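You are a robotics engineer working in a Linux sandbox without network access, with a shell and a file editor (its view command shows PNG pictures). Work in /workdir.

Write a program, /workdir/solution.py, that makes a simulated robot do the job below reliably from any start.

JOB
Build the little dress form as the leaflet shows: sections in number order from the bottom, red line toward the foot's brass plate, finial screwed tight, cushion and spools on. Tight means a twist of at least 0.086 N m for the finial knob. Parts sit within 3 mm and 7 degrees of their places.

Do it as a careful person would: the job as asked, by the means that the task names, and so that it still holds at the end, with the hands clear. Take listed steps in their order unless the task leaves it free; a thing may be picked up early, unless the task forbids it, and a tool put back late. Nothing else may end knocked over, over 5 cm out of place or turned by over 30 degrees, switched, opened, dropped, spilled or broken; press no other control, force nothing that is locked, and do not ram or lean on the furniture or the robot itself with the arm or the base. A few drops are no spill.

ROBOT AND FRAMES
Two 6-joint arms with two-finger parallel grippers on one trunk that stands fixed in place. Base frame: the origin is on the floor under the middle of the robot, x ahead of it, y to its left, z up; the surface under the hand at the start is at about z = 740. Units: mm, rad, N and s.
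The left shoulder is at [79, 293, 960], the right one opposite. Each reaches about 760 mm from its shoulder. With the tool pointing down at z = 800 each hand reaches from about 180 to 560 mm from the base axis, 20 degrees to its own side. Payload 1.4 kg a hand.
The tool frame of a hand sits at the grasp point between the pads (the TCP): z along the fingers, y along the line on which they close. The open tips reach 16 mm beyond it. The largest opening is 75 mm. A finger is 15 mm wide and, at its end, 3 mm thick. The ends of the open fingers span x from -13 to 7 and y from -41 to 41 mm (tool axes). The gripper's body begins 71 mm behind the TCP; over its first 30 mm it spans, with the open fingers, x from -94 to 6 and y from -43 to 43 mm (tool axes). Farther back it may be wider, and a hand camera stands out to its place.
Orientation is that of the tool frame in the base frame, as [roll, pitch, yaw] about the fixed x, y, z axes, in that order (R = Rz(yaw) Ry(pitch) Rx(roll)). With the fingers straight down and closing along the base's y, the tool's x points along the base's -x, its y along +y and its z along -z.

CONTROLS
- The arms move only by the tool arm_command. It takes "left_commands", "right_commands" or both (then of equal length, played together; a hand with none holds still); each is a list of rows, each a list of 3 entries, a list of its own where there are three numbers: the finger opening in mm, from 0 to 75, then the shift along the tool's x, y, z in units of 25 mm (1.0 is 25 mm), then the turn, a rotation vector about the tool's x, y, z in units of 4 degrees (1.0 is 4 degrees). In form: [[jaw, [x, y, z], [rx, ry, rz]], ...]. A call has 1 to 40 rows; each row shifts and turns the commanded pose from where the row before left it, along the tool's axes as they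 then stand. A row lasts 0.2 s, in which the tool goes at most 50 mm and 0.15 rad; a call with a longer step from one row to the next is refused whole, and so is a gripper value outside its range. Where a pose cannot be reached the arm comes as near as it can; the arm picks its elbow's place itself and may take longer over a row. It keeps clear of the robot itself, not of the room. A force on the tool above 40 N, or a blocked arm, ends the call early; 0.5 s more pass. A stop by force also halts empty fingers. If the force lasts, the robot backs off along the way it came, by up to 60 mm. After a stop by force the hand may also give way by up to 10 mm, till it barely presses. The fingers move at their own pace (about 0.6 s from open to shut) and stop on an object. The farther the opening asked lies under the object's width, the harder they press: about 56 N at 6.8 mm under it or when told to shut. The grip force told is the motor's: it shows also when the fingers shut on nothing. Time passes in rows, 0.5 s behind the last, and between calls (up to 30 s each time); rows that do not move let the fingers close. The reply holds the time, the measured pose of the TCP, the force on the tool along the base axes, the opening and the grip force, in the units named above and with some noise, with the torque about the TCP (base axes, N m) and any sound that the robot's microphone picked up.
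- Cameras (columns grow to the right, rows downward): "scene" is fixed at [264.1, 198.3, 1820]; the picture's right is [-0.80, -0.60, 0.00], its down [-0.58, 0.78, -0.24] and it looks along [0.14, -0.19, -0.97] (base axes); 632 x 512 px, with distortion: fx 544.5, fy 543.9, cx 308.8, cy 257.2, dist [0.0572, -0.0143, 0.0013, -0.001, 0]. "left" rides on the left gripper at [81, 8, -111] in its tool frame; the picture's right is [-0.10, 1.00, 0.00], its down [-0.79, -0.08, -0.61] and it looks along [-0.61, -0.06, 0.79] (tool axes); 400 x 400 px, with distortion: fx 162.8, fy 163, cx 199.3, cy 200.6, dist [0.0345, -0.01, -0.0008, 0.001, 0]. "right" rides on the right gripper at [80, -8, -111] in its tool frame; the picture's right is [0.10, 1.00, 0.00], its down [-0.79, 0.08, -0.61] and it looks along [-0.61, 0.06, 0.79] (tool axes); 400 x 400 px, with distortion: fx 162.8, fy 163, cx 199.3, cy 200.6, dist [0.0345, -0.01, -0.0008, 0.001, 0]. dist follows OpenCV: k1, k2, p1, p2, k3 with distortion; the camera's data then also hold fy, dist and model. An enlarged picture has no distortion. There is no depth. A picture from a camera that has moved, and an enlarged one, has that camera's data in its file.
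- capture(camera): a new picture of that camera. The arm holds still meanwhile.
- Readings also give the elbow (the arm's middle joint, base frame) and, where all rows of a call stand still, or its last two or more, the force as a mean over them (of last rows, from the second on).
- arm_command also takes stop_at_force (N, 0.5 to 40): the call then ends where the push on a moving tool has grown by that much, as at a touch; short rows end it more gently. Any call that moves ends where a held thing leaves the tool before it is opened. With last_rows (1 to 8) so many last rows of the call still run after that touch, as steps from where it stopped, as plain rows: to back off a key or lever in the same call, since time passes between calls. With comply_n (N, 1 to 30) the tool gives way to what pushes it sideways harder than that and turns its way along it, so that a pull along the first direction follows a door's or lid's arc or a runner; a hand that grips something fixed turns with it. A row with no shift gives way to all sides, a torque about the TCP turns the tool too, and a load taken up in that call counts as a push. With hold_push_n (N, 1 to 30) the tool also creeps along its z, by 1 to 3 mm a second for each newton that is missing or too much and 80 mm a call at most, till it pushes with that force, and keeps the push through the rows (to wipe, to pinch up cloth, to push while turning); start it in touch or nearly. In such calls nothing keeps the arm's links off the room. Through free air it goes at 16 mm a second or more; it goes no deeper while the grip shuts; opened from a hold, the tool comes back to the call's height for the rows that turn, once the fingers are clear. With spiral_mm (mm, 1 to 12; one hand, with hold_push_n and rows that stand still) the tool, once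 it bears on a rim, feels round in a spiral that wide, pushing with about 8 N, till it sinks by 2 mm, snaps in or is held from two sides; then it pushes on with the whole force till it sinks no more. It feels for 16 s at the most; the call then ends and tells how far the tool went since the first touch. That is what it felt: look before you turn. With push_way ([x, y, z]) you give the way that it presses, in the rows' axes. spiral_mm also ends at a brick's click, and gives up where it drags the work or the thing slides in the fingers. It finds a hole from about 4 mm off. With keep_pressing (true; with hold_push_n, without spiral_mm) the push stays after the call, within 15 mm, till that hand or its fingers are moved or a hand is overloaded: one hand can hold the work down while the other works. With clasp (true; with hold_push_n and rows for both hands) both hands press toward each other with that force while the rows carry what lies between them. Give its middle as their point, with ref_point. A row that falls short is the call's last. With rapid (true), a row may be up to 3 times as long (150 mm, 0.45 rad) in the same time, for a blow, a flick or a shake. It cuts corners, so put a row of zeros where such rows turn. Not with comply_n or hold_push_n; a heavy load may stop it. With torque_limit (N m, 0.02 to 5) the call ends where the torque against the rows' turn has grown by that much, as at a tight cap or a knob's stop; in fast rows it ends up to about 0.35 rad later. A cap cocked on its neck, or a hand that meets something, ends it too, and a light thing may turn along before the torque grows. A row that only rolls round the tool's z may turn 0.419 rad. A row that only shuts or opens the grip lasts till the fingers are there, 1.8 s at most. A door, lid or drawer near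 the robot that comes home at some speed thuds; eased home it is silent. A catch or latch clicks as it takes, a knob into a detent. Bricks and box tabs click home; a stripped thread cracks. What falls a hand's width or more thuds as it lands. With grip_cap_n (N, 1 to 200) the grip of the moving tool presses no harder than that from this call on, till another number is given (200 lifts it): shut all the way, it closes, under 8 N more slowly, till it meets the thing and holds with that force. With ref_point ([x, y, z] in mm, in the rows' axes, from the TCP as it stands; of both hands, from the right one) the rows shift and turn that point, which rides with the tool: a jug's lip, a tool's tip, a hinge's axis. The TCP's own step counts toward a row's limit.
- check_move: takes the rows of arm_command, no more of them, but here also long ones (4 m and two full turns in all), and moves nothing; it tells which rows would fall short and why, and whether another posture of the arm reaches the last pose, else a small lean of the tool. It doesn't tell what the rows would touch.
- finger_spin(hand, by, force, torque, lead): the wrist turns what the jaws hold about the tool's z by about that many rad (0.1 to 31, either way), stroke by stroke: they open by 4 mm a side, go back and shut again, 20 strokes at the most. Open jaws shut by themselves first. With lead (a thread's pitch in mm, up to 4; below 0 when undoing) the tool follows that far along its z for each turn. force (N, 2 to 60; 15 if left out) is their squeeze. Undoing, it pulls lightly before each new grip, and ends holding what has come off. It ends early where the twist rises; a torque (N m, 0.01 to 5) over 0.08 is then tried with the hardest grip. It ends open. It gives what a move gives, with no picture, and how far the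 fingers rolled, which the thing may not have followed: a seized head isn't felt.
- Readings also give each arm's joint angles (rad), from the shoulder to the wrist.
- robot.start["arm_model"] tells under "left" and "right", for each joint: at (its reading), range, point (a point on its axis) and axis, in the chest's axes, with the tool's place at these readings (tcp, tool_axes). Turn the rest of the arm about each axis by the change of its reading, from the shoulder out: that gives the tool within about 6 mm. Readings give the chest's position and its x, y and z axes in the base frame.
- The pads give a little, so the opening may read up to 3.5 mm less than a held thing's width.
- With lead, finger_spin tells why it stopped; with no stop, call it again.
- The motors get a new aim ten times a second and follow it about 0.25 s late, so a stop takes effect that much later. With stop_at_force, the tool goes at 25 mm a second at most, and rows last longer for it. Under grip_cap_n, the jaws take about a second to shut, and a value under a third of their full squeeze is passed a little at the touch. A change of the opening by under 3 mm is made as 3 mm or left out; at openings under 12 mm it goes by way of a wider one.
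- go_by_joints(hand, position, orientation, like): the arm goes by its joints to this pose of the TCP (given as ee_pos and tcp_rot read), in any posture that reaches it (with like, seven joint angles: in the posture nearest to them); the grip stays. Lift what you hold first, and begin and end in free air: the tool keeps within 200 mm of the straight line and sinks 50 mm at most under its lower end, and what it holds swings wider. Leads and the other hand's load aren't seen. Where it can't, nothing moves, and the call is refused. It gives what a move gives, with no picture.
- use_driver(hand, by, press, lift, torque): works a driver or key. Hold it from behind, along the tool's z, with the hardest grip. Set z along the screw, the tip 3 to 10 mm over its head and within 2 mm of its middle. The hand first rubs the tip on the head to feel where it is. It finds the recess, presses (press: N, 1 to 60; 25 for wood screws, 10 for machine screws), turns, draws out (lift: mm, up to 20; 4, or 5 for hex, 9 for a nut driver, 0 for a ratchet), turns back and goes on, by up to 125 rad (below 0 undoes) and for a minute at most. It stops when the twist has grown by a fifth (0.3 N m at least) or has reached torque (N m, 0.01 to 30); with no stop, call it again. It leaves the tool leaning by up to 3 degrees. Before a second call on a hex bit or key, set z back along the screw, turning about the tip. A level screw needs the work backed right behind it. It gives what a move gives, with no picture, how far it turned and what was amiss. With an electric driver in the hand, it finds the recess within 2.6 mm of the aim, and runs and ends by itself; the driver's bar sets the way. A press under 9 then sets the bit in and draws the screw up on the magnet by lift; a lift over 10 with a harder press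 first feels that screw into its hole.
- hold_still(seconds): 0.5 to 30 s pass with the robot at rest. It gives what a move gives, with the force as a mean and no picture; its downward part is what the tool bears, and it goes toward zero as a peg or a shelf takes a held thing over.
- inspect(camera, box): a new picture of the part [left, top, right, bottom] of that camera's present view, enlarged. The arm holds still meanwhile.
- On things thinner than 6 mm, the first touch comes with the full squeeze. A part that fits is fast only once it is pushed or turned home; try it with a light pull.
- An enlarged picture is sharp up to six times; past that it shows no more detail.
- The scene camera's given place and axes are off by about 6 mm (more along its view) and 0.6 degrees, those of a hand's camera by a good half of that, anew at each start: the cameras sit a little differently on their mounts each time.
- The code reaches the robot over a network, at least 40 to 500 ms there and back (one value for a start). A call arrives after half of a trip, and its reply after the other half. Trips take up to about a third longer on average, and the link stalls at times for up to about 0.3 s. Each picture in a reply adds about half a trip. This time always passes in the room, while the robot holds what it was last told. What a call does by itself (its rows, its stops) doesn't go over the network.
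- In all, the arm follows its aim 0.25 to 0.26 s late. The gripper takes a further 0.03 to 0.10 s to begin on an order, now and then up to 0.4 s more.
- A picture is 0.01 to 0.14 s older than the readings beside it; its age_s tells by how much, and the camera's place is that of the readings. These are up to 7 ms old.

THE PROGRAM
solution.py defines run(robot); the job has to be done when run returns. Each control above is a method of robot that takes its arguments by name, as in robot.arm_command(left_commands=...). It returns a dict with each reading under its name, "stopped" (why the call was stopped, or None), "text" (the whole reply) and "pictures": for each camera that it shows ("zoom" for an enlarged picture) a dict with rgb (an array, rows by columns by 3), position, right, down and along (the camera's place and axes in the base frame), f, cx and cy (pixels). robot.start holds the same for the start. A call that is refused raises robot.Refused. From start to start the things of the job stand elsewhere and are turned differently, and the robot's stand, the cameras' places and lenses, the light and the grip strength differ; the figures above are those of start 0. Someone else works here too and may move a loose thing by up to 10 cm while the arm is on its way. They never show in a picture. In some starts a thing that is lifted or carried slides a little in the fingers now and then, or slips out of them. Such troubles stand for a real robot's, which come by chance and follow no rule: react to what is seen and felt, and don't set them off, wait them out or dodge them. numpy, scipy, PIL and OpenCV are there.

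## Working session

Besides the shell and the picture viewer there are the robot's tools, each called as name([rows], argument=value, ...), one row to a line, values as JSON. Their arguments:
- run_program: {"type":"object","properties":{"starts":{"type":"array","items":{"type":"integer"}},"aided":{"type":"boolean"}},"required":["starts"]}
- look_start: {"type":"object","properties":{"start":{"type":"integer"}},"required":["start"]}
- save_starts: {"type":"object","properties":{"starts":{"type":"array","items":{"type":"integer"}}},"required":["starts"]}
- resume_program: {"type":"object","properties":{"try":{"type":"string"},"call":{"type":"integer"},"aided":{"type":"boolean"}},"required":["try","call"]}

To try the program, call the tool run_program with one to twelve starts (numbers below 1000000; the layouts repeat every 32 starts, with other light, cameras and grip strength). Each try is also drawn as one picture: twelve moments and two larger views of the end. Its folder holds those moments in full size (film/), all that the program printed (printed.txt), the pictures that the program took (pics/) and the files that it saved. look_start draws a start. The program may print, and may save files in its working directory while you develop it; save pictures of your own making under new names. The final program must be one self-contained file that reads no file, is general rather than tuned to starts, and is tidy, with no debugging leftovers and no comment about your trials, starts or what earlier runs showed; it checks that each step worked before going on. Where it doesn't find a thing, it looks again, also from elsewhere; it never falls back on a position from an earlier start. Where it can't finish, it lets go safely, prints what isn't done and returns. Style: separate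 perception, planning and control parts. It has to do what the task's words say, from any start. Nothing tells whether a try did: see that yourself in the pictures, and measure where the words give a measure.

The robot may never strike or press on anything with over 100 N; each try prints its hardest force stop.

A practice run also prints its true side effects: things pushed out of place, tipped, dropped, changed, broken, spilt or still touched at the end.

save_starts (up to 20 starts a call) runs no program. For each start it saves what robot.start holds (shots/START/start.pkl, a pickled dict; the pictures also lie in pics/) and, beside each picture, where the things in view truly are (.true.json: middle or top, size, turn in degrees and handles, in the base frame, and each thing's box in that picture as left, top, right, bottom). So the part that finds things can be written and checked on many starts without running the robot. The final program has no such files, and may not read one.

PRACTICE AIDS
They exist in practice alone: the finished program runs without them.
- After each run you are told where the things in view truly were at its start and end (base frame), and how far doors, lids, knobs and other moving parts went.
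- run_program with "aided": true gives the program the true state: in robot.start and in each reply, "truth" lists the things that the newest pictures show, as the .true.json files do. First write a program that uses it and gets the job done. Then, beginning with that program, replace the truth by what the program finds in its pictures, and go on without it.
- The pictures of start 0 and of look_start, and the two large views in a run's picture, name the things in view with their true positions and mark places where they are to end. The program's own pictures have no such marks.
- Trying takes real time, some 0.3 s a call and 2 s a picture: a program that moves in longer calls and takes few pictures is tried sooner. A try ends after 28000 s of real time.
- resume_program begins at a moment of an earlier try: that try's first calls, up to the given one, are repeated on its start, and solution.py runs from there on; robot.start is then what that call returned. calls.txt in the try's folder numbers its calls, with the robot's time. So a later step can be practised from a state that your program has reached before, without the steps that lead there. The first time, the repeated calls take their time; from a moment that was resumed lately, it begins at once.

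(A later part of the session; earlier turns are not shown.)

```bash
cd /workdir && cat src/a_geometry.py src/b_shapes.py
```

```text
"""Builds the little dress form with two soft arms and their wrist cameras.

Units are mm, rad and N. A pose is a 4 x 4 matrix; a twist is a shift followed by a rotation vector.
Each part has its origin in the middle of its underside, z up, and its front (red line, plate) at -y.
"""
import collections
import copy
import functools
import itertools
import math

import cv2
import numpy as np
from scipy import ndimage
from scipy.sparse.csgraph import dijkstra
from scipy.spatial import cKDTree
from scipy.spatial.transform import Rotation

# ======================================================================================================
# Geometry and kinematics
# ======================================================================================================

TABLE = 740.0
UP = np.array([0.0, 0.0, 1.0])
norm = np.linalg.norm


def rx(a):
    c, s = math.cos(a), math.sin(a)
    return np.array([[1, 0, 0], [0, c, -s], [0, s, c]])


def ry(a):
    c, s = math.cos(a), math.sin(a)
    return np.array([[c, 0, s], [0, 1, 0], [-s, 0, c]])


def rz(a):
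    c, s = math.cos(a), math.sin(a)
    return np.array([[c, -s, 0], [s, c, 0], [0, 0, 1]])


def pose(R=np.eye(3), p=(0, 0, 0)):
    T = np.eye(4)
    T[:3, :3], T[:3, 3] = R, p
    return T


def shift(x, y, z):
    return pose(p=(x, y, z))


def inv(T):
    return pose(T[:3, :3].T, -T[:3, :3].T @ T[:3, 3])


def carry(T, points):
    return np.asarray(points) @ T[:3, :3].T + T[:3, 3]


def nudge(t):
    """The pose of a twist."""
    return pose(cv2.Rodrigues(np.array(t[3:], float))[0], t[:3])


def twist(T):
    """The twist of a pose."""
    return np.concatenate([T[:3, 3], Rotation.from_matrix(T[:3, :3]).as_rotvec()])


def adjoint(T):
    """Takes small twists from the frame T to its parent frame."""
    x, y, z = T[:3, 3]
    A = np.zeros((6, 6))
    A[:3, :3] = A[3:, 3:] = T[:3, :3]
    A[:3, 3:] = np.array([[0, -z, y], [z, 0, -x], [-y, x, 0]]) @ T[:3, :3]
    return A


def blend(A, B, share):
    """The pose that lies a share of the straight way from A to B."""
    return A @ nudge(twist(inv(A) @ B) * share)


def wrap(angle):
    return (angle + math.pi) % math.tau - math.pi


def heading(T):
    return math.atan2(T[1, 0], T[0, 0])


def lean(T):
    """How far the z axis of a pose is off the vertical."""
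    return math.acos(np.clip(T[2, 2], -1, 1))


def standing(x, y, yaw=0.0):
    return pose(rz(yaw), (x, y, TABLE))


DOWN = np.diag([-1.0, 1.0, -1.0])


def tool(position, azimuth, tilt):
    """A hand whose fingers close level and point down, tilted forward along the azimuth."""
    return pose(rz(azimuth) @ ry(-tilt) @ DOWN, position)


SIDES = {"left": 1, "right": -1}
SHOULDER = {side: np.array([60.0, 300.0 * s, 960.0]) for side, s in SIDES.items()}
MOUNT = {side: pose(rz(math.pi / 2 + 0.0977 * s) @ rx(-0.659), (80.4, 7.87 * s, -110.8))
         for side, s in SIDES.items()}
UPPER_ARM, FOREARM, WRIST, HAND = 264.0, np.array([245.0, 0.0, 60.0]), 74.0, np.array([44.0, 0.0, 166.3])
JOINT_LOW = np.array([-2.5, -1.536, -1.15, -3.107, -1.536, -2.059])
JOINT_HIGH = np.array([2.5, 2.059, 1.483, -0.035, 1.536, 2.059])
LINK_MASS = np.array([1.4, 1.0, 0.4, 0.4, 0.9])


def chain(side, q):
    """The tool's pose, and a point on each joint's axis and that axis."""
    turned = rz(q[0])
    shoulder = SHOULDER[side] + turned[:, 0] * 20
    elbow = shoulder + (turned @ ry(q[1]))[:, 2] * UPPER_ARM
    wrist = elbow + turned @ ry(q[1] + q[2]) @ FOREARM
    pitched = turned @ ry(q[1] + q[2] + q[3])
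    knuckle = wrist - pitched[:, 2] * WRIST
    R = pitched @ rx(-q[4]) @ rz(-q[5]) @ DOWN
    points = np.array([SHOULDER[side], shoulder, elbow, wrist, knuckle, knuckle])
    axes = np.array([UP, turned[:, 1], turned[:, 1], turned[:, 1], -pitched[:, 0], R[:, 2]])
    return pose(R, knuckle + R @ HAND), points, axes


def forward(side, q):
    return chain(side, q)[0]


def joints(side, T):
    """The joint angles for a tool pose, and how far (rad) they stay inside their ranges."""
    knuckle = T[:3, 3] - T[:3, :3] @ HAND - SHOULDER[side]
    turn = math.atan2(knuckle[1], knuckle[0])
    M = rz(-turn) @ T[:3, :3] @ DOWN
    pitch = math.atan2(M[0, 2], M[2, 2])
    out = math.hypot(knuckle[0], knuckle[1]) - 20 + WRIST * math.sin(pitch)
    high = knuckle[2] + WRIST * math.cos(pitch)
    forearm = math.hypot(FOREARM[0], FOREARM[2])
    cosine = (out ** 2 + high ** 2 - UPPER_ARM ** 2 - forearm ** 2) / (2 * UPPER_ARM * forearm)
    bend = math.acos(max(-1.0, min(1.0, cosine)))
    lift = math.atan2(out, high) - math.atan2(forearm * math.sin(bend), UPPER_ARM + forearm * math.cos(bend))
    elbow = bend - math.atan2(FOREARM[0], FOREARM[2])
    q = np.array([turn, lift, elbow, pitch - lift - elbow, math.asin(max(-1.0, min(1.0, M[1, 2]))),
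                  math.atan2(-M[1, 0], M[1, 1])])
    return q, min((q - JOINT_LOW).min(), (JOINT_HIGH - q).min())


def gravity_torques(T, points, axes):
    """What the arm's own weight puts on each joint, in N m."""
    masses = np.array([(points[1] + points[2]) / 2, (points[2] + points[3]) / 2, points[3], points[4],
                       points[4] + T[:3, 2] * 55])
    torques = np.zeros(6)
    for joint, first in ((1, 0), (2, 1), (3, 3), (4, 4)):
        x, y, _ = LINK_MASS[first:] @ (masses[first:] - points[joint])
        torques[joint] = (axes[joint, 1] * x - axes[joint, 0] * y) * 0.00981
    return torques
from a_geometry import *

# ======================================================================================================
# Models of the parts and of the hand
# ======================================================================================================

# Colour of each material next to the felt's: log brightness, log red/green, log blue/green.
COLOURS = {
    "felt": (0.0, 0.0, 0.0), "cork": (0.48, 0.56, -0.24), "linen": (0.5, 0.38, 0.07), "peg": (0.8, 0.41, -0.01),
    "red": (-0.21, 1.5, 0.07), "wood": (-0.19, 0.68, -0.12), "dark wood": (-0.52, 0.65, -0.21),
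    "iron": (-0.42, 0.38, 0.17), "dark iron": (-1.0, 0.28, 0.15), "brass": (0.0, 0.65, -0.95),
    "steel": (0.0, 0.33, 0.1), "cream": (0.92, 0.37, 0.14), "velvet": (-0.09, 1.25, 0.26),
    "blue": (0.0, -0.08, 0.68), "yellow": (0.16, 0.5, -0.88), "hole": (-1.2, 0.4, 0.0),
    "gripper": (-0.7, 0.33, 0.2),
}
MATERIAL = {name: i for i, name in enumerate(COLOURS)}
PALETTE = np.array(list(COLOURS.values()))


def oval(half_width, front=None, back=None, power=2.0, corners=32):
    front = half_width if front is None else front
    back = front if back is None else back
    angle = np.arange(corners) * math.tau / corners
    c, s = np.cos(angle), np.sin(angle)
    return np.column_stack([half_width * np.sign(c) * abs(c) ** (2 / power),
                            np.where(s < 0, front, back) * np.sign(s) * abs(s) ** (2 / power)])


def disc(radius, corners=24):
    return oval(radius, corners=corners)


def rectangle(x0, x1, y0, y1):
    return np.array([[x1, y1], [x0, y1], [x0, y0], [x1, y0]], float)


def square(half):
    return rectangle(-half, half, -half, half)


class Shape:
    """A coloured triangle mesh that knows which of its edges show in a picture."""

    def __init__(self, tolerance=0.35):
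        """The real edges may lie off the model's by the tolerance."""
        self.vertices, self.faces, self.materials, self.edges, self.tolerance = [], [], [], [], tolerance

    def loft(self, rings, at=(0, 0), creased=False):
        """Adds a solid. A ring is (z, outline, material from there on, whether the ring is a sharp edge)."""
        n, first, face0 = len(rings[0][1]), len(self.vertices), len(self.faces)
        for z, outline, _, _ in rings:
            self.vertices += [(x, y, z) for x, y in outline + at]
        self.vertices += [(*(outline.mean(0) + at), z) for z, outline, _, _ in (rings[-1], rings[0])]
        top, last = len(self.vertices) - 2, len(rings) - 1
        lid = face0 + 2 * n * last
        for k, (_, _, material, sharp) in enumerate(rings):
            for i in range(n):
                a, b = first + k * n + i, first + k * n + (i + 1) % n
                above = face0 + 2 * (k * n + i) if k < last else lid + i
                below = face0 + 2 * ((k - 1) * n + i) + 1 if k else lid + n + i
                self.edges.append((a, b, above, below, sharp))
                new = [(a, b, top)]
                if k < last:
                    new = [(a, b, b + n), (a, b + n, a + n)]
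                    self.edges.append((a, a + n, above + 1, face0 + 2 * (k * n + (i - 1) % n), creased))
                self.faces += new
                self.materials += [MATERIAL[material]] * len(new)
        self.faces += [(first + (i + 1) % n, first + i, top + 1) for i in range(n)]
        self.materials += [MATERIAL[rings[0][2]]] * n
        return self

    def paint(self, corners, material):
        """Adds a flat mark."""
        n, first, face = len(corners), len(self.vertices), len(self.faces)
        self.vertices += corners
        self.faces += [(first, first + i, first + i + 1) for i in range(1, n - 1)]
        self.materials += [MATERIAL[material]] * (n - 2)
        self.edges += [(first + i, first + (i + 1) % n, face, face, True) for i in range(n)]
        return self

    def finish(self):
        """Freezes the mesh and spreads points over it: few for rating colours, many for keeping clear of it."""
        self.vertices, self.faces = np.array(self.vertices, float), np.array(self.faces)
        self.materials, self.edges = np.array(self.materials), np.array(self.edges, int)
        a, b, c = self.vertices[self.faces].transpose(1, 0, 2)
        self.normals = np.cross(b - a, c - a)
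        areas = norm(self.normals, axis=1) / 2
        self.normals /= 2 * areas[:, None] + 1e-12
        self.low, self.high = self.vertices.min(0), self.vertices.max(0)
        self.middle, self.height = np.array([0, 0, (self.low[2] + self.high[2]) / 2]), self.high[2]
        self.radius, self.size = norm(self.vertices[:, :2], axis=1).max(), norm(self.high - self.low)
        total = np.cumsum(areas * (self.materials != MATERIAL["hole"]))

        def scatter(count):
            face = np.searchsorted(total, (np.arange(count) + 0.5) / count * total[-1])
            u, v = (np.arange(count)[:, None] * [0.7548777, 0.5698403] % 1).T[:, :, None]
            return a[face] + np.sqrt(u) * ((b - a)[face] * v + (c - a)[face] * (1 - v)), face

        self.patches, face = scatter(240)
        self.patch_normals, self.patch_materials = self.normals[face], self.materials[face]
        self.patch_area = total[-1] / 240
        self.skin = np.vstack([self.vertices, scatter(int(total[-1] / 30))[0]])
        self.centre = self.patches.mean(0)
        return self

    def resting(self, R):
        """The pose with a turn in which the shape lies on the plane z = 0, with its middle over the origin."""
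        return pose(R, [*-(R @ self.middle)[:2], -(self.vertices @ R[2]).min()])


# Half width, front and back of the form at each joint between sections, and half way up each section.
SEAMS = [(43, 27, 29), (43.5, 27, 31), (41, 26, 29), (35, 24, 24), (31, 22, 20), (34, 25, 22), (38, 34, 24),
         (41, 26, 24)]
BELLIES = [(43.7, 27.3, 30.3), (42.6, 26.7, 30.3), (38.4, 25.3, 26.7), (33.4, 23.2, 22.2), (32.9, 23.7, 21.4),
           (36.3, 29.9, 23.5), (39.9, 30.4, 24.5)]
SECTION, PEG, PEGS = 21.0, 8.0, ((-16.0, 4.0), (16.0, 2.75))
PIN = 62.6


def contour(half_width, front, back):
    return oval(half_width, front, back, 2.37)


def with_mark(shape, z, front):
    return shape.paint([(x, y - front, z + 0.02) for x, y in ((0, 0.6), (4, 7.1), (-4, 7.1))], "red")


def with_line(shape, *ridge):
    """Draws the red line up the front, through points (z, front)."""
    for low, high in zip(ridge, ridge[1:]):
        shape.paint([(x, -0.1 - front, z) for x, (z, front) in ((-0.9, low), (0.9, low), (0.9, high), (-0.9, high))], "red")
    return shape


def with_pegs(shape, z):
    for x, r in PEGS:
        shape.loft([(z, disc(r, 12), "linen", 0), (z + PEG - 1.35, disc(r, 12), "peg", 0),
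                    (z + PEG, disc(r - 1.35, 12), "peg", 0)], (x, 0))
    return shape


def section_shape(number):
    shape = Shape().loft([(0, contour(*SEAMS[number - 1]), "linen", 1),
                          (SECTION / 2, contour(*BELLIES[number - 1]), "linen", 0),
                          (SECTION, contour(*SEAMS[number]), "cork", 1)])
    with_line(shape, (0, SEAMS[number - 1][1]), (SECTION / 2, BELLIES[number - 1][1]), (SECTION, SEAMS[number][1]))
    return with_mark(with_pegs(shape, SECTION), SECTION, SEAMS[number][1])


def board_shape():
    rim = np.array(SEAMS[0])
    shape = Shape().loft([(0, contour(*rim - 5.9), "dark wood", 1), (7, contour(*rim), "dark wood", 0),
                          (18, contour(*rim), "wood", 1)])
    return with_mark(with_pegs(shape, 18), 18, rim[1])


def shoulder_shape():
    shape = Shape().loft([(0, contour(*SEAMS[7]), "linen", 1), (9, contour(43.5, 22.4, 23.1), "linen", 0),
                          (14.2, contour(35.6, 19.8, 21), "linen", 0), (21, contour(19, 16, 17), "cork", 1)])
    shape.loft([(21, disc(3, 12), "steel", 0), (46, disc(3, 12), "steel", 0), (46.8, disc(2, 12), "steel", 0)])
    return with_mark(with_line(shape, (0, SEAMS[7][1]), (9, 22.4), (14.2, 19.8), (21, 16)), 21, 16)


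def neck_shape():
    return Shape().loft([(0, disc(15.5), "linen", 1), (18, disc(13), "cream", 1), (18, disc(3.7), "hole", 1),
                         (1, disc(3.7), "hole", 0)])


def spool_shape(thread):
    return Shape(0.55).loft([(0, disc(14.55), "linen", 1), (3, disc(14.4), thread, 1), (29, disc(14.4), "linen", 1),
                             (32, disc(14.55), "cream", 1), (32, disc(3.8), "hole", 1), (1, disc(3.8), "hole", 0)])


def finial_shape():
    ball = [(20 + 9 * math.sin(a), disc(9 * math.cos(a)), "wood", 0) for a in np.radians([-40, -15, 10, 35, 58, 80])]
    return Shape().loft([(0, disc(14), "dark wood", 1), (10, disc(14), "wood", 1), (13.4, disc(6.3), "wood", 0),
                         *ball])


def cushion_shape():
    outside = [(10 + 10 * math.sin(a), disc(21.2 + 7.7 * math.cos(a)), "velvet", 0)
               for a in np.radians([-90, -55, -25, 0, 25, 55, 90])]
    return Shape(0.9).loft([*outside, (20, disc(14.9), "hole", 1), (0.1, disc(14.9), "felt", 0)])


def foot_shape():
    def plate(inset):
        return oval(86.7 - inset, 57.7 - inset, corners=48)

    shape = Shape().loft([(0, plate(0), "dark iron", 1), (8.25, plate(0), "iron", 0), (12, plate(4.8), "iron", 0)])
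    shape.loft([(12, square(10), "dark iron", 1), (32, square(10), "iron", 1), (32, square(6.1), "dark iron", 1),
                (13, square(6.1), "dark iron", 0)])
    for x in (-PIN, PIN):
        shape.loft([(12, disc(2.55, 12), "steel", 0), (44.9, disc(2.55, 12), "cream", 0),
                    (46.4, disc(1.05, 12), "cream", 0)], (x, 0))
    return shape.paint([(x, y, 12.5) for x, y in rectangle(-20, 20, -50, -37.1)], "brass")


def pole_shape():
    turned = [(17.8, 12.45, "dark wood", 1), (22.6, 12.45, "wood", 0), (26.5, 9.0, "dark wood", 0),
              (38, 11.75, "dark wood", 0), (71.4, 9.9, "dark wood", 0), (75.4, 12.5, "dark wood", 0),
              (80, 12.5, "wood", 1)]
    shape = Shape().loft([(0, square(5.7), "dark wood", 1), (17.8, square(5.7), "wood", 0)])
    shape.loft([(z, disc(r), material, sharp) for z, r, material, sharp in turned])
    return shape.loft([(80, square(5.7), "dark wood", 1), (92.7, square(5.7), "wood", 1)])


SECTIONS = [f"section {number}" for number in range(1, 8)]
SHAPES = {name: shape.finish() for name, shape in {
    "foot": foot_shape(), "blue spool": spool_shape("blue"), "cushion": cushion_shape(),
    "yellow spool": spool_shape("yellow"), "pole": pole_shape(), "hem board": board_shape(),
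    **{name: section_shape(number + 1) for number, name in enumerate(SECTIONS)},
    "shoulder": shoulder_shape(), "neck": neck_shape(), "finial": finial_shape()}.items()}
ROUND = {"blue spool", "yellow spool", "cushion", "neck", "finial"}


def falls_of(name):
    """The poses, other than upright, in which a part can come to lie."""
    shape, either_way_up = SHAPES[name], name in ("blue spool", "yellow spool", "cushion", "pole")
    poses = [shape.resting(rx(angle)) for angle in np.radians(np.arange(0, 360, 3))]
    heights = np.array([carry(T, shape.centre)[2] for T in poses])
    stable = heights == ndimage.minimum_filter1d(heights, 9, mode="wrap")
    last = 0 if name == "foot" else 40 if either_way_up else 60 if name in ROUND else 100
    return [poses[k] for k in np.flatnonzero(stable) if 20 <= k <= last]


FALLS = {name: falls_of(name) for name in SHAPES}

# A finger's cross sections: the tool's z, its back edge (x), and its inner and outer face (y) when shut.
FINGER = [(-62, -90, 3.8, 23), (-53, -90, 3.5, 23), (-44, -65.6, 2.7, 21.4), (-33, -48.2, 2.0, 16.6),
          (-20, -36.7, 1.3, 11.2), (-7, -25.2, 0.5, 6.7), (4, -15.4, 0, 5.0), (16, -4.5, 0, 2.7)]
FINGER_FRONT, TIP, WIDEST = 7.0, 16.0, 75.0


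def add_finger(shape, sign, gap):
    def outline(back, inner, outer):
        return rectangle(back, FINGER_FRONT, *sorted((sign * (gap / 2 + inner), sign * (gap / 2 + outer))))

    return shape.loft([(z, outline(*rest), "gripper", 0) for z, *rest in FINGER])


@functools.lru_cache(None)
def finger_shapes(gap):
    return [add_finger(Shape(), sign, gap).finish() for sign in (1, -1)]


OPEN_FINGERS = add_finger(add_finger(Shape(), 1, WIDEST), -1, WIDEST).finish()
PALM = [Shape().loft([(z, outline, "gripper", 0) for z in span]).finish() for span, outline in (
    ((-101, -58), rectangle(-94, 12, -62, 62)), ((-160, -101), disc(36, 12) + [-44, 0]))]
```

```bash
cd /workdir && cat src/c_vision.py src/d_belief.py
```

```text
from b_shapes import *

# ======================================================================================================
# Perception: one picture
# ======================================================================================================


def colour_features(rgb):
    """Log brightness, log red/green and log blue/green."""
    logs = np.log(rgb + 6.0)
    return np.stack([logs.mean(-1), logs[..., 0] - logs[..., 1], logs[..., 2] - logs[..., 1]], -1)


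class View:
    """A picture with its lens."""

    def __init__(self, image, focal, centre, lens):
        self.image, self.focal, self.centre, self.lens = image, focal, centre, lens
        self.extent = np.array(image.shape[1::-1])

    @classmethod
    def of(cls, picture):
        return cls(picture["rgb"].astype(np.float32), np.array([picture["f"], picture.get("fy", picture["f"])]),
                   np.array([picture["cx"], picture["cy"]]), picture.get("dist"))

    def shrunk(self, factor):
        if factor < 1.2:
            return self
        size = np.round(self.extent / factor).astype(int)
        scale = size / self.extent
        return View(cv2.resize(self.image, tuple(size), interpolation=cv2.INTER_AREA), self.focal * scale,
                    (self.centre + 0.5) * scale - 0.5, self.lens)

    def distort(self, x):
        if self.lens is None:
            return x
        k1, k2, p1, p2 = self.lens[:4]
        r2 = np.minimum((x ** 2).sum(-1, keepdims=True), 4)
        return (x * (1 + k1 * r2 + k2 * r2 ** 2) + 2 * x[..., :1] * x[..., 1:] * [p1, p2]
                + (r2 + 2 * x ** 2) * [p2, p1])

    def project(self, points):
        """Pixels of points given in the camera's frame."""
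        return self.distort(points[..., :2] / np.maximum(points[..., 2:], 1)) * self.focal + self.centre

    def rays(self, pixels):
        x = seen = (pixels - self.centre) / self.focal
        for _ in range(4):
            x = x + seen - self.distort(x)
        return np.concatenate([x, np.ones_like(x[..., :1])], -1)

    def holds(self, pixels, border=0):
        return ((pixels >= border) & (pixels <= self.extent - 1 - border)).all(-1)

    def silhouette(self, solids, grown=0):
        """Mask of the pixels that the solids (shape, pose in the camera) cover."""
        mask = np.zeros(self.image.shape[:2], np.uint8)
        for shape, T in solids:
            points = carry(T, shape.vertices)
            if points[:, 2].min() > 5:
                pixels = np.round(np.clip(self.project(points), -4000, 4000) * 8).astype(np.int32)
                cv2.fillConvexPoly(mask, cv2.convexHull(pixels), 1, shift=3)
        return cv2.dilate(mask, np.ones((2 * grown + 1,) * 2, np.uint8)) > 0


def sample(image, pixels):
    return cv2.remap(image, pixels.astype(np.float32), None, cv2.INTER_LINEAR, borderMode=cv2.BORDER_REPLICATE)


def cast(rays, solids):
    """Depth and material (-1 for none) of what rays (x, y, 1) meet first."""
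    depth, material = np.full(len(rays), 1e5), np.full(len(rays), -1)
    for shape, T in solids:
        points = carry(T, shape.vertices)
        if points[:, 2].min() < 5:
            continue
        flat = points[:, :2] / points[:, 2:]
        near = np.flatnonzero(((rays[:, :2] > flat.min(0)) & (rays[:, :2] < flat.max(0))).all(1))
        if not len(near):
            continue
        normals, corners = shape.normals @ T[:3, :3].T, points[shape.faces]
        offsets = (normals * corners[:, 0]).sum(1)
        facing = np.flatnonzero(offsets < 0)
        corners, through = corners[facing], rays[near]
        inside = np.all([through @ np.cross(corners[:, i], corners[:, i - 1]).T >= 0 for i in range(3)], 0)
        ray, face = np.nonzero(inside)
        ray, face = near[ray], facing[face]
        z = offsets[face] / np.minimum((rays[ray] * normals[face]).sum(1), -1e-9)
        np.minimum.at(depth, ray, z)
        first = z <= depth[ray]
        material[ray[first]] = shape.materials[face[first]]
    return depth, material


class Outline:
    """Points on the visible edges of a posed shape, each matched to an edge in the picture."""

    def __init__(self, view, shape, T, others, reach, on_felt):
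        self.view = view
        self.spread(shape, T, others)
        if len(self.points):
            self.match(reach, on_felt)

    def spread(self, shape, T, others):
        view, vertices = self.view, carry(T, shape.vertices)
        facing = ((shape.normals @ T[:3, :3].T) * vertices[shape.faces[:, 0]]).sum(1) < 0
        a, b, one, two, sharp = shape.edges.T
        shown = (facing[one] != facing[two]) | (facing[one] & (sharp > 0))
        a, b, pixels = a[shown], b[shown], view.project(vertices)
        lengths = np.minimum(norm(pixels[b] - pixels[a], axis=1), 1000) + 1e-9
        ends = np.cumsum(lengths)
        step = max(3.0, ends[-1] / 400)
        along = np.arange(step / 2, ends[-1], step)
        edge = np.searchsorted(ends, along)
        a, b, share = a[edge], b[edge], ((ends[edge] - along) / lengths[edge])[:, None]
        points = vertices[a] * share + vertices[b] * (1 - share)
        normals = (pixels[b] - pixels[a])[:, ::-1] * [1, -1] / lengths[edge, None]
        rays = points / np.maximum(points[:, 2:], 1)
        aside = np.pad(normals, ((0, 0), (0, 1))) * np.maximum(0.3 / np.maximum(points[:, 2:], 1), 1 / view.focal[0])
        depth, material = cast(np.vstack([rays, rays - aside, rays + aside]), [(shape, T), *others])
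        depth, material = depth.reshape(3, -1), material.reshape(3, -1)
        seen = (depth[0] > points[:, 2] - 1) & (points[:, 2] > 10) & view.holds(view.project(points), 3)
        self.points, self.normals = carry(inv(T), points[seen]), normals[seen]
        self.pixels, self.sides = view.project(points[seen]), material[1:, seen]

    def match(self, reach, on_felt):
        """Seeks along each normal the step in colour that the materials on the two sides should give."""
        offsets = np.arange(-reach - 3, reach + 3.01, 0.5)
        lines = self.pixels[:, None] + self.normals[:, None] * offsets[:, None]
        tangents = (self.normals[:, ::-1] * [1, -1])[:, None]
        profiles = sum(sample(self.view.image, lines + tangents * k) for k in (-1.5, 0, 1.5)) / 3
        slopes = 2 * ndimage.gaussian_filter1d(colour_features(profiles + 6), 1.6, axis=1, order=1)
        expected = PALETTE[np.maximum(self.sides[1], 0)] - PALETTE[np.maximum(self.sides[0], 0)]
        tint = norm(expected[:, 1:], axis=1)
        weights = np.column_stack([0.7 * np.clip(expected[:, 0] / 0.5, -1, 1),
                                   2.0 * expected[:, 1:] / np.maximum(tint, 0.18)[:, None]])
        scores = (slopes * weights[:, None]).sum(2) + 0.3 * abs(slopes[..., 0])
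        self.contrast = np.clip(tint / 0.2 + abs(expected[:, 0]) / 0.7, 0.15, 1)
        if not on_felt:
            free = (self.sides < 0).any(0)
            scores[free] = (1.6 * norm(slopes[..., 1:], axis=2) + abs(slopes[..., 0]))[free]
        rows = np.arange(len(scores))
        best = (scores * np.exp(-0.5 * (offsets / reach) ** 2) * (abs(offsets) <= reach)).argmax(1)
        best = np.clip(best, 4, len(offsets) - 5)
        light = ndimage.gaussian_filter1d((profiles / 255) ** 2.2, 1.6, axis=1, order=1)
        ridge = (light * light[rows, best][:, None]).sum(2)
        window = best[:, None] + np.arange(-3, 4)
        peak = window[rows, ridge[rows[:, None], window].argmax(1)]
        before, top, after = (ridge[rows, peak + k] for k in (-1, 0, 1))
        fine = np.clip(0.5 * (before - after) / np.minimum(before - 2 * top + after, -1e-12), -1, 1)
        self.found = self.pixels + self.normals * (offsets[peak] + 0.5 * fine)[:, None]
        self.strength = np.clip((scores[rows, best] - 0.025) / 0.06, 0, 1) * (abs(peak - best) < 3)

    def errors(self, T):
        """The distances in pixels left at pose T, and how a twist of T shrinks them."""
        points = carry(T, self.points)
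        across = self.normals * self.view.focal / points[:, 2:]
        pull = np.column_stack([across, -(across * points[:, :2]).sum(1) / points[:, 2]]) @ T[:3, :3]
        return (((self.found - self.view.project(points)) * self.normals).sum(1),
                np.hstack([pull, np.cross(self.points, pull)]))


class Sighting:
    """A shape fitted to a picture: its pose in the camera, how well it fits, and what the picture tells of it."""

    def __init__(self, view, shape, guess, doubt, others, on_felt, slack, start=None):
        """The guess has the covariance doubt; the edges are sought up to slack mm from the start."""
        self.shape, self.pose = shape, guess if start is None else start
        self.quality = self.support = self.marked = 0.0
        self.pixel = pixel = max(carry(guess, shape.middle)[2], 30) / view.focal[0]
        trust = np.linalg.inv(doubt + np.diag([0.01] * 3 + [1e-6] * 3))
        coarse = max(slack / pixel / 5, 1)
        for factor, reach in ((coarse, 5), (coarse, 3), (coarse ** 0.5, 3), (1, 2)):
            outline = Outline(view.shrunk(factor), shape, self.pose, others, reach, on_felt)
            if len(outline.points) < 12:
                return
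            for scale in (reach / 2, reach / 4, 0.6):
                errors, slopes = outline.errors(self.pose)
                weights = outline.strength / (1 + (errors / scale) ** 2) ** 2
                weighted = slopes.T * weights / (0.25 * max(1, weights.sum() / 80))
                self.information, pull = weighted @ slopes, weighted @ errors
                step = np.linalg.solve(self.information + trust, pull + trust @ twist(inv(self.pose) @ guess))
                self.pose, self.pull = self.pose @ nudge(step), pull - self.information @ step
        close = abs(outline.errors(self.pose)[0]) < max(0.7, shape.tolerance / pixel)
        met = close * np.minimum(2 * outline.strength, 1)
        self.support = outline.contrast @ met
        self.quality = self.support / outline.contrast.sum()
        marks = np.isin(outline.sides, [MATERIAL["red"], MATERIAL["brass"]]).any(0)
        self.marked = met[marks].sum() / (marks.sum() + 1)
        self.outline = outline

    def measurement(self, expected):
        """The twist from an expected pose to the seen one, and its covariance."""
        noise = np.linalg.inv(self.information + np.diag([1e-4] * 3 + [1e-1] * 3))
        middle = carry(self.pose, self.shape.middle)
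        ray = middle @ self.pose[:3, :3]
        relative = 0.5 * self.pixel / self.shape.size
        bias = np.diag([(0.2 * self.pixel + 0.04) ** 2] * 3 + [(1.5 * relative + 0.002) ** 2] * 3)
        bias[:3, :3] += np.outer(ray, ray) * (relative + 0.001) ** 2
        lever = adjoint(shift(*self.shape.middle))
        return twist(inv(expected) @ self.pose) + noise @ self.pull, noise + lever @ bias @ lever.T


def felt_share(features):
    """How surely each pixel is felt, from its colour features next to the felt's."""
    return 1 / (1 + np.exp(np.clip((norm(features[..., 1:], axis=-1) - 0.19) / 0.025, -20, 20)))


class Colouring:
    """How well each pixel of a picture suits each material; rates poses of a shape by that."""

    def __init__(self, view, felt, hidden):
        self.view = view = view.shrunk(view.focal[0] / 260)
        features = colour_features(cv2.GaussianBlur(view.image, (0, 0), 0.6)) - felt
        bare = felt_share(features)
        spread = 0.11 + 0.12 * norm(PALETTE[:, 1:], axis=1)
        distance = ((features - PALETTE[:, None, None]) / np.column_stack([spread * 0 + 0.55, spread, spread])
                    [:, None, None]) ** 2
        maps = (1 - bare) * (0.1 + 0.9 * np.exp(-0.5 * distance.sum(3))) - bare
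        maps[MATERIAL["felt"]] = 0
        self.maps = np.pad(maps * ~view.silhouette(hidden), ((0, 0), (1, 1), (1, 1)))

    def rate(self, shape, poses):
        """Grows with the area that a shape covers at each pose and with the share of it that suits."""
        turned = poses[:, :3, :3].transpose(0, 2, 1)
        points = shape.patches @ turned + poses[:, None, :3, 3]
        facing = -np.einsum("ijk,ijk->ij", shape.patch_normals @ turned, points)
        pixels = np.clip(self.view.project(points) + 1.5, 0, self.view.extent + 1).astype(int)
        suits = self.maps[shape.patch_materials, pixels[..., 1], pixels[..., 0]]
        areas = np.maximum(facing, 0) / np.maximum(points[..., 2], 30) ** 3 * shape.patch_area
        suited = (areas * suits).sum(1)
        return suited * abs(suited) / (areas.sum(1) + 1e-9)

    def climb(self, shape, start, doubt, count=300, rounds=4):
        """The best rated pose near a start with the covariance doubt, and its rating."""
        random = np.random.default_rng(0)
        values, vectors = np.linalg.eigh(doubt)
        root = vectors * np.sqrt(np.maximum(values, 0))
        for scale in 0.55 ** np.arange(rounds):
            twists = random.normal(size=(count, 6)) @ root.T * scale
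            twists[0] = 0
            poses = np.tile(np.eye(4), (count, 1, 1))
            poses[:, :3, :3], poses[:, :3, 3] = Rotation.from_rotvec(twists[:, 3:]).as_matrix(), twists[:, :3]
            ratings = self.rate(shape, start @ poses)
            start = start @ poses[ratings.argmax()]
        return start, ratings.max()
from c_vision import *

# ======================================================================================================
# Perception: what is known of the arms and the parts
# ======================================================================================================

# How an arm's true pose departs from its readings: joint offsets, sag per N m, play, a rest that changes with
# the posture, and twists of the shoulder and of the camera on its mount. Usual values and their spread.
OFFSET, SAG, PLAY, REST, STAND, SEAT = (slice(6 * i, 6 * i + 6) for i in range(6))
ARM_USUAL = np.concatenate([
    [0, 0.005, 0, 0, 0, 0], [0, 0.0007, 0.0005, 0.009, 0.015, 0], [-0.003, -0.0008, 0, 0, -0.0016, -0.0006],
    np.zeros(6), [0, 0, 0, -0.0015, -0.016, 0], np.zeros(6)])
ARM_SPREAD = np.concatenate([
    [0.012, 0.01, 0.01, 0.03, 0.035, 0.045], [0, 0.0006, 0.0006, 0.006, 0.008, 0], [0.0012] + [0.0008] * 5,
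    [0.0015, 0.001, 0.001, 0.0013, 0.0016, 0.0016], [7, 4, 5, 0.003, 0.006, 0.001], [3, 3, 6, 0.006, 0.006, 0.006]])
# How much less sure the pose of a fallen part is.
FALLEN = np.array([0, 0, 1.5, 0.08, 0.08, 0])


def on_table(across, turn):
    """The spread of a part that stands on the table."""
    return np.array([across, across, 0.1, 0.002, 0.002, turn])


class Belief:
    """A Kalman filter over the calibration of both arms and the poses of the parts."""

    def __init__(self):
        sizes = {**{side: len(ARM_USUAL) for side in SIDES}, **{name: 6 for name in SHAPES}}
        ends = np.cumsum(list(sizes.values()))
        self.slot = {key: slice(end - size, end) for (key, size), end in zip(sizes.items(), ends)}
        self.covariance = np.diag(np.concatenate([ARM_SPREAD, ARM_SPREAD, np.zeros(6 * len(SHAPES))]) ** 2)
        self.arm = {side: ARM_USUAL.copy() for side in SIDES}
        self.q, self.pushed = {side: np.zeros(6) for side in SIDES}, {side: np.zeros(6) for side in SIDES}
        self.poses, self.holder, self.met = {}, {}, set()

    def read(self, side, q, lag):
        """Takes in an arm's joint angles, and how far they trail their command."""
        kept = math.exp(-norm(q - self.q[side]) / 0.5)
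        rest = np.arange(REST.start, REST.stop) + self.slot[side].start
        self.arm[side][REST] *= kept
        self.covariance[rest] *= kept
        self.covariance[:, rest] *= kept
        self.covariance[rest, rest] += (1 - kept ** 2) * ARM_SPREAD[REST] ** 2
        self.q[side], self.pushed[side] = q, np.clip(lag / 0.004, -1, 1)

    def hand(self, side, q=None, pushed=None):
        """The true pose of a tool, now or at other joint readings."""
        arm = self.arm[side]
        q = self.q[side] if q is None else q
        pushed = self.pushed[side] if pushed is None else pushed
        rest = arm[REST] * math.exp(-norm(q - self.q[side]) / 0.5)
        true = q + arm[OFFSET] + arm[SAG] * gravity_torques(*chain(side, q)) + arm[PLAY] * pushed + rest
        return shift(*SHOULDER[side]) @ nudge(arm[STAND]) @ shift(*-SHOULDER[side]) @ forward(side, true)

    def mount(self, side):
        return MOUNT[side] @ nudge(self.arm[side][SEAT])

    def camera(self, side):
        return self.hand(side) @ self.mount(side)

    def readings_for(self, side, T):
        """The joint readings at which the tool truly has the pose T, and their margin to the limits."""
        told = T
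        for _ in range(3):
            q = joints(side, told)[0]
            told = forward(side, q) @ inv(self.hand(side, q)) @ T
        return joints(side, told)

    def where(self, name):
        return self.hand(self.holder[name]) @ self.poses[name] if name in self.holder else self.poses[name]

    @property
    def lost(self):
        return self.met - set(self.poses)

    def fallen(self, name):
        return name not in self.holder and lean(self.poses[name]) > 0.5

    def on_foot(self, name):
        """Whether a part is on or over the foot."""
        if name == "foot" or "foot" not in self.poses or self.fallen(name):
            return False
        return norm((self.where(name) - self.where("foot"))[:2, 3]) < 70

    def put(self, name, T, spread, holder=None):
        """Starts afresh on a part; a held part's pose is given in the tool's frame."""
        self.forget(name)
        self.poses[name] = T
        self.met.add(name)
        if holder:
            self.holder[name] = holder
        slot = self.slot[name]
        self.covariance[slot], self.covariance[:, slot] = 0, 0
        self.loosen(name, spread + FALLEN * self.fallen(name))

    def loosen(self, name, spread):
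        """Allows for a part having moved. The pole's turn, which hardly shows, is kept by fingers and socket."""
        if name == "pole" and (name in self.holder or self.on_foot(name)):
            spread = spread * [1, 1, 1, 1, 1, 0]
        shape = SHAPES[name]
        level = adjoint(pose(self.poses[name][:3, :3].T, shape.middle) if self.fallen(name) else np.eye(4))
        self.covariance[self.slot[name], self.slot[name]] += level @ np.diag(np.square(spread)) @ level.T

    def forget(self, name):
        self.poses.pop(name, None)
        self.holder.pop(name, None)

    def hand_slopes(self, side):
        """How the state twists a tool, in the base frame."""
        T, points, axes = chain(side, self.q[side])
        screws = np.hstack([np.cross(points, axes), axes]).T
        slopes = np.zeros((6, len(self.covariance)))
        slopes[:, self.slot[side]] = np.hstack([
            screws, screws * gravity_torques(T, points, axes), screws * self.pushed[side], screws,
            adjoint(shift(*SHOULDER[side])), np.zeros((6, 6))])
        return slopes

    def expect(self, side, name):
        """The pose of a part (None: of the hand itself) in a camera, and how the state twists it."""
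        T = self.hand(side) if name is None else self.where(name)
        seen = inv(self.camera(side)) @ T
        slopes = np.zeros((6, len(self.covariance)))
        if name is not None:
            moved = self.hand_slopes(self.holder[name]) if name in self.holder else 0
            slopes = adjoint(inv(T)) @ (moved - self.hand_slopes(side))
            slopes[:, self.slot[name]] = np.eye(6)
        slopes[:, self.slot[side]][:, SEAT] = -adjoint(inv(seen))
        return seen, slopes

    def doubt(self, slopes):
        return slopes @ self.covariance @ slopes.T

    def absorb(self, side, name, sighting, gate=40.0):
        """Corrects the state by a sighting, unless that is too unlikely; tells whether it did."""
        expected, slopes = self.expect(side, name)
        change, noise = sighting.measurement(expected)
        noise[5, 5] += 1.0 if name in ROUND else 0.0
        weight = np.linalg.inv(self.doubt(slopes) + noise)
        self.surprise = change @ weight @ change
        if self.surprise > gate:
            return False
        shared = self.covariance @ slopes.T
        step = shared @ weight @ change
        self.covariance -= shared @ weight @ shared.T
        self.covariance = (self.covariance + self.covariance.T) / 2
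        for key in SIDES:
            self.arm[key] += step[self.slot[key]]
        for key in self.poses:
            self.poses[key] = self.poses[key] @ nudge(step[self.slot[key]])
        return True
```

```bash
cd /workdir && cat src/e_eyes.py
```

```text
from d_belief import *

# ======================================================================================================
# Perception: looking through a wrist camera
# ======================================================================================================

CELL = 2.5
MAP_X, MAP_Y = np.arange(100, 950, CELL), np.arange(-800, 800, CELL)
MAP_POINTS = np.stack(np.meshgrid(MAP_X, MAP_Y, [TABLE], indexing="ij"), -1)[:, :, 0]


def note(*words):
    pass


class Eye:
    """Takes the pictures of one wrist camera and turns them into beliefs."""

    def __init__(self, robot, belief, arm):
        self.robot, self.belief, self.arm, self.side = robot, belief, arm, arm.side
        self.wide = View.of(robot.start["pictures"][self.side])
        self.felts, self.tried, self.records = [], [], []

    def develop(self, picture):
        self.arm.read_camera(pose(np.array([picture["right"], picture["down"], picture["along"]]).T,
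                                  picture["position"]))
        return View.of(picture)

    def glance(self):
        self.wide = self.develop(self.robot.capture(camera=self.side)["pictures"][self.side])
        return self.wide

    def pixels(self, points):
        """Where points of the room show in the whole picture."""
        return self.wide.project(carry(inv(self.belief.camera(self.side)), points))

    def zoom(self, points, border):
        """An enlarged picture of the points with a border (mm) round them."""
        pixels = np.clip(self.pixels(points), 0, 400)
        distance = norm(np.mean(points, 0) - self.belief.camera(self.side)[:3, 3])
        middle = (pixels.min(0) + pixels.max(0)) / 2
        half = np.clip(np.ptp(pixels, axis=0).max() / 2 + border * self.wide.focal[0] / distance, 34, 199)
        u, v = np.clip(middle, half, 400 - half)
        box = [int(u - half), int(v - half), int(u + half), int(v + half)]
        return self.develop(self.robot.inspect(camera=self.side, box=box)["pictures"]["zoom"])

    def hand_solids(self):
        T = inv(self.belief.mount(self.side))
        return [(shape, T) for shape in PALM + finger_shapes(round(self.arm.gap))]

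    def part_solids(self, *left_out):
        T = inv(self.belief.camera(self.side))
        return [(SHAPES[name], T @ self.belief.where(name)) for name in self.belief.poses if name not in left_out]

    @property
    def felt(self):
        return np.median(self.felts, 0)

    def learn_felt(self, view):
        """The felt's colour is the commonest one in the middle of the table."""
        points = MAP_POINTS[(abs(MAP_POINTS[..., 0] - 430) < 180) & (abs(MAP_POINTS[..., 1]) < 480)][::7]
        pixels = self.pixels(points)
        u, v = pixels[view.holds(pixels) & (pixels[:, 1] < 175)].astype(int).T
        if len(u) > 300:
            self.felts.append(np.median(colour_features(view.image[v, u]), 0))

    def check_fingers(self):
        """Finds the open fingers in the picture, which tells how the camera sits on the hand."""
        view = self.zoom(carry(self.belief.hand(self.side), OPEN_FINGERS.vertices[OPEN_FINGERS.vertices[:, 2] > -25]), 3)
        seen, slopes = self.belief.expect(self.side, None)
        doubt, palm = self.belief.doubt(slopes), [(shape, seen) for shape in PALM]
        slack = float(np.clip(3 * math.sqrt(doubt[0, 0]), 2, 7))
        sighting = Sighting(view, OPEN_FINGERS, seen, doubt, palm, False, slack)
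        ok = sighting.quality > 0.45 and self.belief.absorb(self.side, None, sighting)
        note("fingers", self.side, sighting, ok)
        return ok

    def measure(self, view, name, least=0.5, moved=np.zeros(6)):
        """Refines the pose of a part, which may have moved by a spread; tells whether it showed within that."""
        before = self.belief.covariance.copy()
        self.belief.loosen(name, moved)
        shape, (seen, slopes) = SHAPES[name], self.belief.expect(self.side, name)
        T = self.belief.where(name)
        on_felt = T[2, 3] < TABLE + (90 if name in self.belief.holder else 40) and not self.belief.on_foot(name)
        least *= 0.7 if name == "foot" else 1.0
        doubt, starts = self.belief.doubt(slopes), [seen]
        turn = (name not in ROUND) * math.sqrt(doubt[5, 5])
        spread = math.sqrt(np.trace(doubt[:3, :3]) + (np.trace(doubt[3:5, 3:5]) + turn ** 2) * shape.radius ** 2)
        if spread > (4 if on_felt else 8):
            starts.append(Colouring(view, self.felt, self.hand_solids()).climb(shape, seen, 2 * doubt)[0])
        if turn > 0.05 and not on_felt:
            starts += [seen @ pose(rz(sign * 1.5 * turn)) for sign in (1, -1)]
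        others, slack = self.hand_solids() + self.part_solids(name), min(1.5 + 1.5 * spread, 6)
        sighting = max((Sighting(view, shape, seen, doubt, others, on_felt, slack, start) for start in starts),
                       key=lambda sighting: sighting.quality)
        ok = sighting.quality > least and sighting.support > 10 and self.belief.absorb(self.side, name, sighting)
        note("measure", name, sighting, ok, spread)
        if not ok:
            self.belief.covariance = before
        return ok

    def in_sight(self, name):
        """The share of a part that the whole picture shows past the hand."""
        points = carry(self.belief.expect(self.side, name)[0], SHAPES[name].patches[::4])
        shown = self.wide.holds(self.wide.project(points), 3) & (points[:, 2] > 30)
        rays = points / np.maximum(points[:, 2:], 1)
        return np.mean(shown & (cast(rays, self.hand_solids())[0] > points[:, 2]))

    def table_masks(self, view, camera, height, hand, parts, fringe=0):
        """Which map cells, lifted to a height, show in a picture, which show felt, and which a known part.

        Things count as wider by a fringe of pixels.
        """
        points = carry(inv(camera), MAP_POINTS + UP * height)
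        pixels = view.project(points)
        bare = felt_share(colour_features(cv2.GaussianBlur(view.image, (0, 0), 0.7)) - self.felt)
        layers = [view.silhouette(hand, 4 + fringe), ndimage.minimum_filter(bare, 2 * fringe + 1),
                  view.silhouette(parts, 2 + fringe)]
        layers = sample(np.dstack(layers).astype(np.float32), pixels)
        steep = camera[2, 3] - TABLE > 0.5 * norm(points, axis=2)
        shown = view.holds(pixels, 2) & (points[..., 2] > 30) & (layers[..., 0] < 0.5) & steep
        return shown, shown & (layers[..., 1] > 0.5), shown & (layers[..., 2] > 0.5)

    def strangers(self, view):
        """Places and half widths of things on the felt that no known part explains, nearest first."""
        camera = self.belief.camera(self.side)
        shown, bare, known = self.table_masks(view, camera, 10, self.hand_solids(), self.part_solids())
        depth = cv2.distanceTransform((shown & ~bare & ~known).astype(np.uint8), cv2.DIST_L2, 5) * CELL
        depth = cv2.GaussianBlur(depth, (0, 0), 1.5)

        def share(mask, reach):
            return cv2.blur(mask.astype(np.float32), (int(2 * reach / CELL),) * 2)

        peaks = (depth == ndimage.maximum_filter(depth, 15)) & (depth > 6.5) & (depth < 80)
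        peaks &= (share(shown, 38) > 0.97) & (share(bare | known, 110) > 0.35 * share(shown, 110))
        peaks &= (abs(MAP_POINTS[..., 0] - 510) < 320) & (abs(MAP_POINTS[..., 1]) < 660)
        found = zip(MAP_POINTS[peaks] + UP * 10, depth[peaks])
        return sorted(found, key=lambda item: norm(item[0] - camera[:3, 3]))

    def candidates(self, colouring, spot):
        """For each kind of part, the best rated place that covers a spot: upright, and fallen if it has been lost."""
        camera, rated = self.belief.camera(self.side), []
        lost = self.belief.lost
        for name, rest in [(name, rest) for name in SHAPES for rest in [np.eye(4)] + FALLS[name] * (name in lost)]:
            shape, ray = SHAPES[name], spot - camera[:3, 3]
            base = spot + ray / ray[2] * (TABLE + carry(rest, shape.centre)[2] - spot[2])
            plain = (name in ROUND or name == "pole") and abs(rest[2, 2]) > 0.99
            yaws = [0.0] if plain else np.arange(6) * math.pi / 6
            steps = np.linspace(-0.28, 0.28, 9) * shape.size
            poses = np.array([standing(base[0], base[1], yaw) for yaw in yaws]).repeat(81, 0)
            poses[:, :2, 3] += np.tile(list(itertools.product(steps, steps)), (len(yaws), 1))
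            poses = inv(camera) @ poses @ rest
            start = poses[colouring.rate(shape, poses).argmax()]
            spread = adjoint(inv(rest)) * ([0.04 * shape.size] * 2 + [0, 0, 0, 0.2 * (not plain)])
            seen, rating = colouring.climb(shape, start, spread @ spread.T, 60, 3)
            turns = [0, 0.52, 1.05] if plain and name == "pole" else [0] if plain else [0, math.pi]
            rated.append((rating, name, [camera @ seen @ inv(rest) @ pose(rz(turn)) @ rest for turn in turns]))
        return sorted(rated, key=lambda item: -item[0])

    def identify(self, spot, half_width):
        """Looks closely at a spot; gives the name and the sighting of the part that fits there best."""
        reach = 105 if half_width > 36 else 66 if half_width > 16 else 55
        view = self.zoom(spot + reach * np.array([[1, 0, 0], [-1, 0, 0], [0, 1, 0], [0, -1, 0]]), 0)
        others = self.hand_solids() + self.part_solids()
        rated = self.candidates(Colouring(view, self.felt, others), spot)
        camera, fits = self.belief.camera(self.side), []
        for rating, name, poses in rated[:8 if self.belief.lost else 5]:
            if rating <= max(0.55 * rated[0][0], 0):
                break
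            for T in poses:
                trial = copy.deepcopy(self.belief)
                trial.put(name, T, on_table(20, 0.3))
                seen, slopes = trial.expect(self.side, name)
                sighting = Sighting(view, SHAPES[name], seen, trial.doubt(slopes), others, True, 5.0)
                fits.append((sighting.quality + 0.2 * sighting.marked, name, sighting, rating / rated[0][0]))
        fits.sort(key=lambda fit: -fit[0])
        note("identify", spot, half_width, fits)
        return fits[0][1:3] if fits else (None, None)

    def adopt(self, name, sighting):
        """Takes a newly seen part into the belief, resting on the table."""
        camera = self.belief.camera(self.side)
        T = camera @ sighting.pose
        rest = SHAPES[name].resting(T[:3, :3] if lean(T) > 0.5 else rz(heading(T)))
        ray = T[:3, 3] - camera[:3, 3]
        rest[:3, 3] = camera[:3, 3] + ray * (TABLE + rest[2, 3] - camera[2, 3]) / ray[2]
        self.belief.put(name, rest, on_table(30, 0.3))
        if not self.belief.absorb(self.side, name, sighting):
            self.belief.forget(name)
        return name in self.belief.poses

    def confirm(self, name, spread):
        """Looks for a part where it is believed to be, and then farther and farther round there."""
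        view = self.zoom(carry(self.belief.where(name), SHAPES[name].vertices), 16)
        return any(self.measure(view, name, least, spread * scale)
                   for scale, least in ((1, 0.5), (3, 0.55), (7, 0.6)))

    def vacated(self, view, name):
        """The share of a part's believed place that shows bare felt."""
        points = carry(self.belief.expect(self.side, name)[0], SHAPES[name].patches)
        colours = sample(view.image, view.project(points)[None])
        return felt_share(colour_features(colours) - self.felt).mean()

    def sweep(self, fixed=()):
        """Takes a whole picture, checks the parts in it that aren't fixed, and names the things that are new."""
        view = self.glance()
        self.learn_felt(view)
        self.records.append((view, self.belief.camera(self.side), self.hand_solids()))
        for name in sorted(self.belief.poses, key=lambda name: -SHAPES[name].size):
            if name in fixed or name in self.belief.holder or self.in_sight(name) < 0.9:
                continue
            if not self.measure(view, name) and self.vacated(view, name) > 0.25:
                if not self.confirm(name, on_table(2.5, 0.07)):
                    note("GONE", name)
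                    self.belief.forget(name)
        seen_here = []
        while len(self.belief.poses) < len(SHAPES):
            spots = [(spot, width) for spot, width in self.strangers(view)
                     if all(norm(spot - other) > 25 for other in seen_here)
                     and sum(norm(spot - other) < 30 for other in self.tried) < 2]
            if not spots:
                break
            seen_here.append(spots[0][0])
            name, sighting = self.identify(*spots[0])
            if not (name and sighting.quality > (0.5 if name == "cushion" else 0.6) and name not in self.belief.poses
                    and self.adopt(name, sighting)):
                self.tried.append(spots[0][0])


def chart_table(eyes, belief):
    """From the whole pictures so far: the mask of the table top, and points on all things that aren't parts."""
    levels = [4, 14, 26, 42, 62, 90, 130, 180, 250]
    clear = np.zeros((len(levels), *MAP_POINTS.shape[:2]), bool)
    foreign = np.zeros(MAP_POINTS.shape[:2], bool)
    watched = foreign.copy()
    for eye in eyes:
        for view, camera, hand in eye.records:
            parts = [(SHAPES[name], inv(camera) @ T) for name, T in belief.poses.items()]
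            for level, height in enumerate(levels[:-1]):
                shown, bare, known = eye.table_masks(view, camera, height, hand, parts, 3)
                clear[level] |= bare
                if level == 0:
                    foreign |= shown & ~bare & ~known
                    watched |= shown
    clear[-1] = True
    labels = ndimage.label(ndimage.binary_opening(clear[0], iterations=2))[0]
    felt = labels == np.bincount(labels[labels > 0]).argmax()
    top = cv2.fillConvexPoly(np.zeros(felt.shape, np.uint8), cv2.convexHull(cv2.findNonZero(felt.astype(np.uint8))), 1) > 0
    taken = np.zeros(felt.shape, np.uint8)
    for name, T in belief.poses.items():
        cells = (carry(T, SHAPES[name].vertices)[:, 1::-1] - [MAP_Y[0], MAP_X[0]]) / CELL
        cv2.fillConvexPoly(taken, cv2.convexHull(np.round(cells).astype(np.int32)), 1)
    blocked = (foreign | ~watched) & ~clear[0] & ~ndimage.binary_dilation(taken, iterations=6)
    blocked = ndimage.binary_opening(blocked & (ndimage.binary_erosion(top, iterations=4) | (MAP_POINTS[..., 0] > 480)))
    heights = np.array(levels)[clear.argmax(0)] * blocked
    points = []
    for height in range(4, 250, 8):
        solid = heights > height
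        rim = solid & ~(ndimage.binary_erosion(solid, border_value=1) & (heights > height + 8))
        points.append(MAP_POINTS[rim][::2 if height < 60 else 5] + UP * height)
    return top & ~blocked, np.vstack(points)
```

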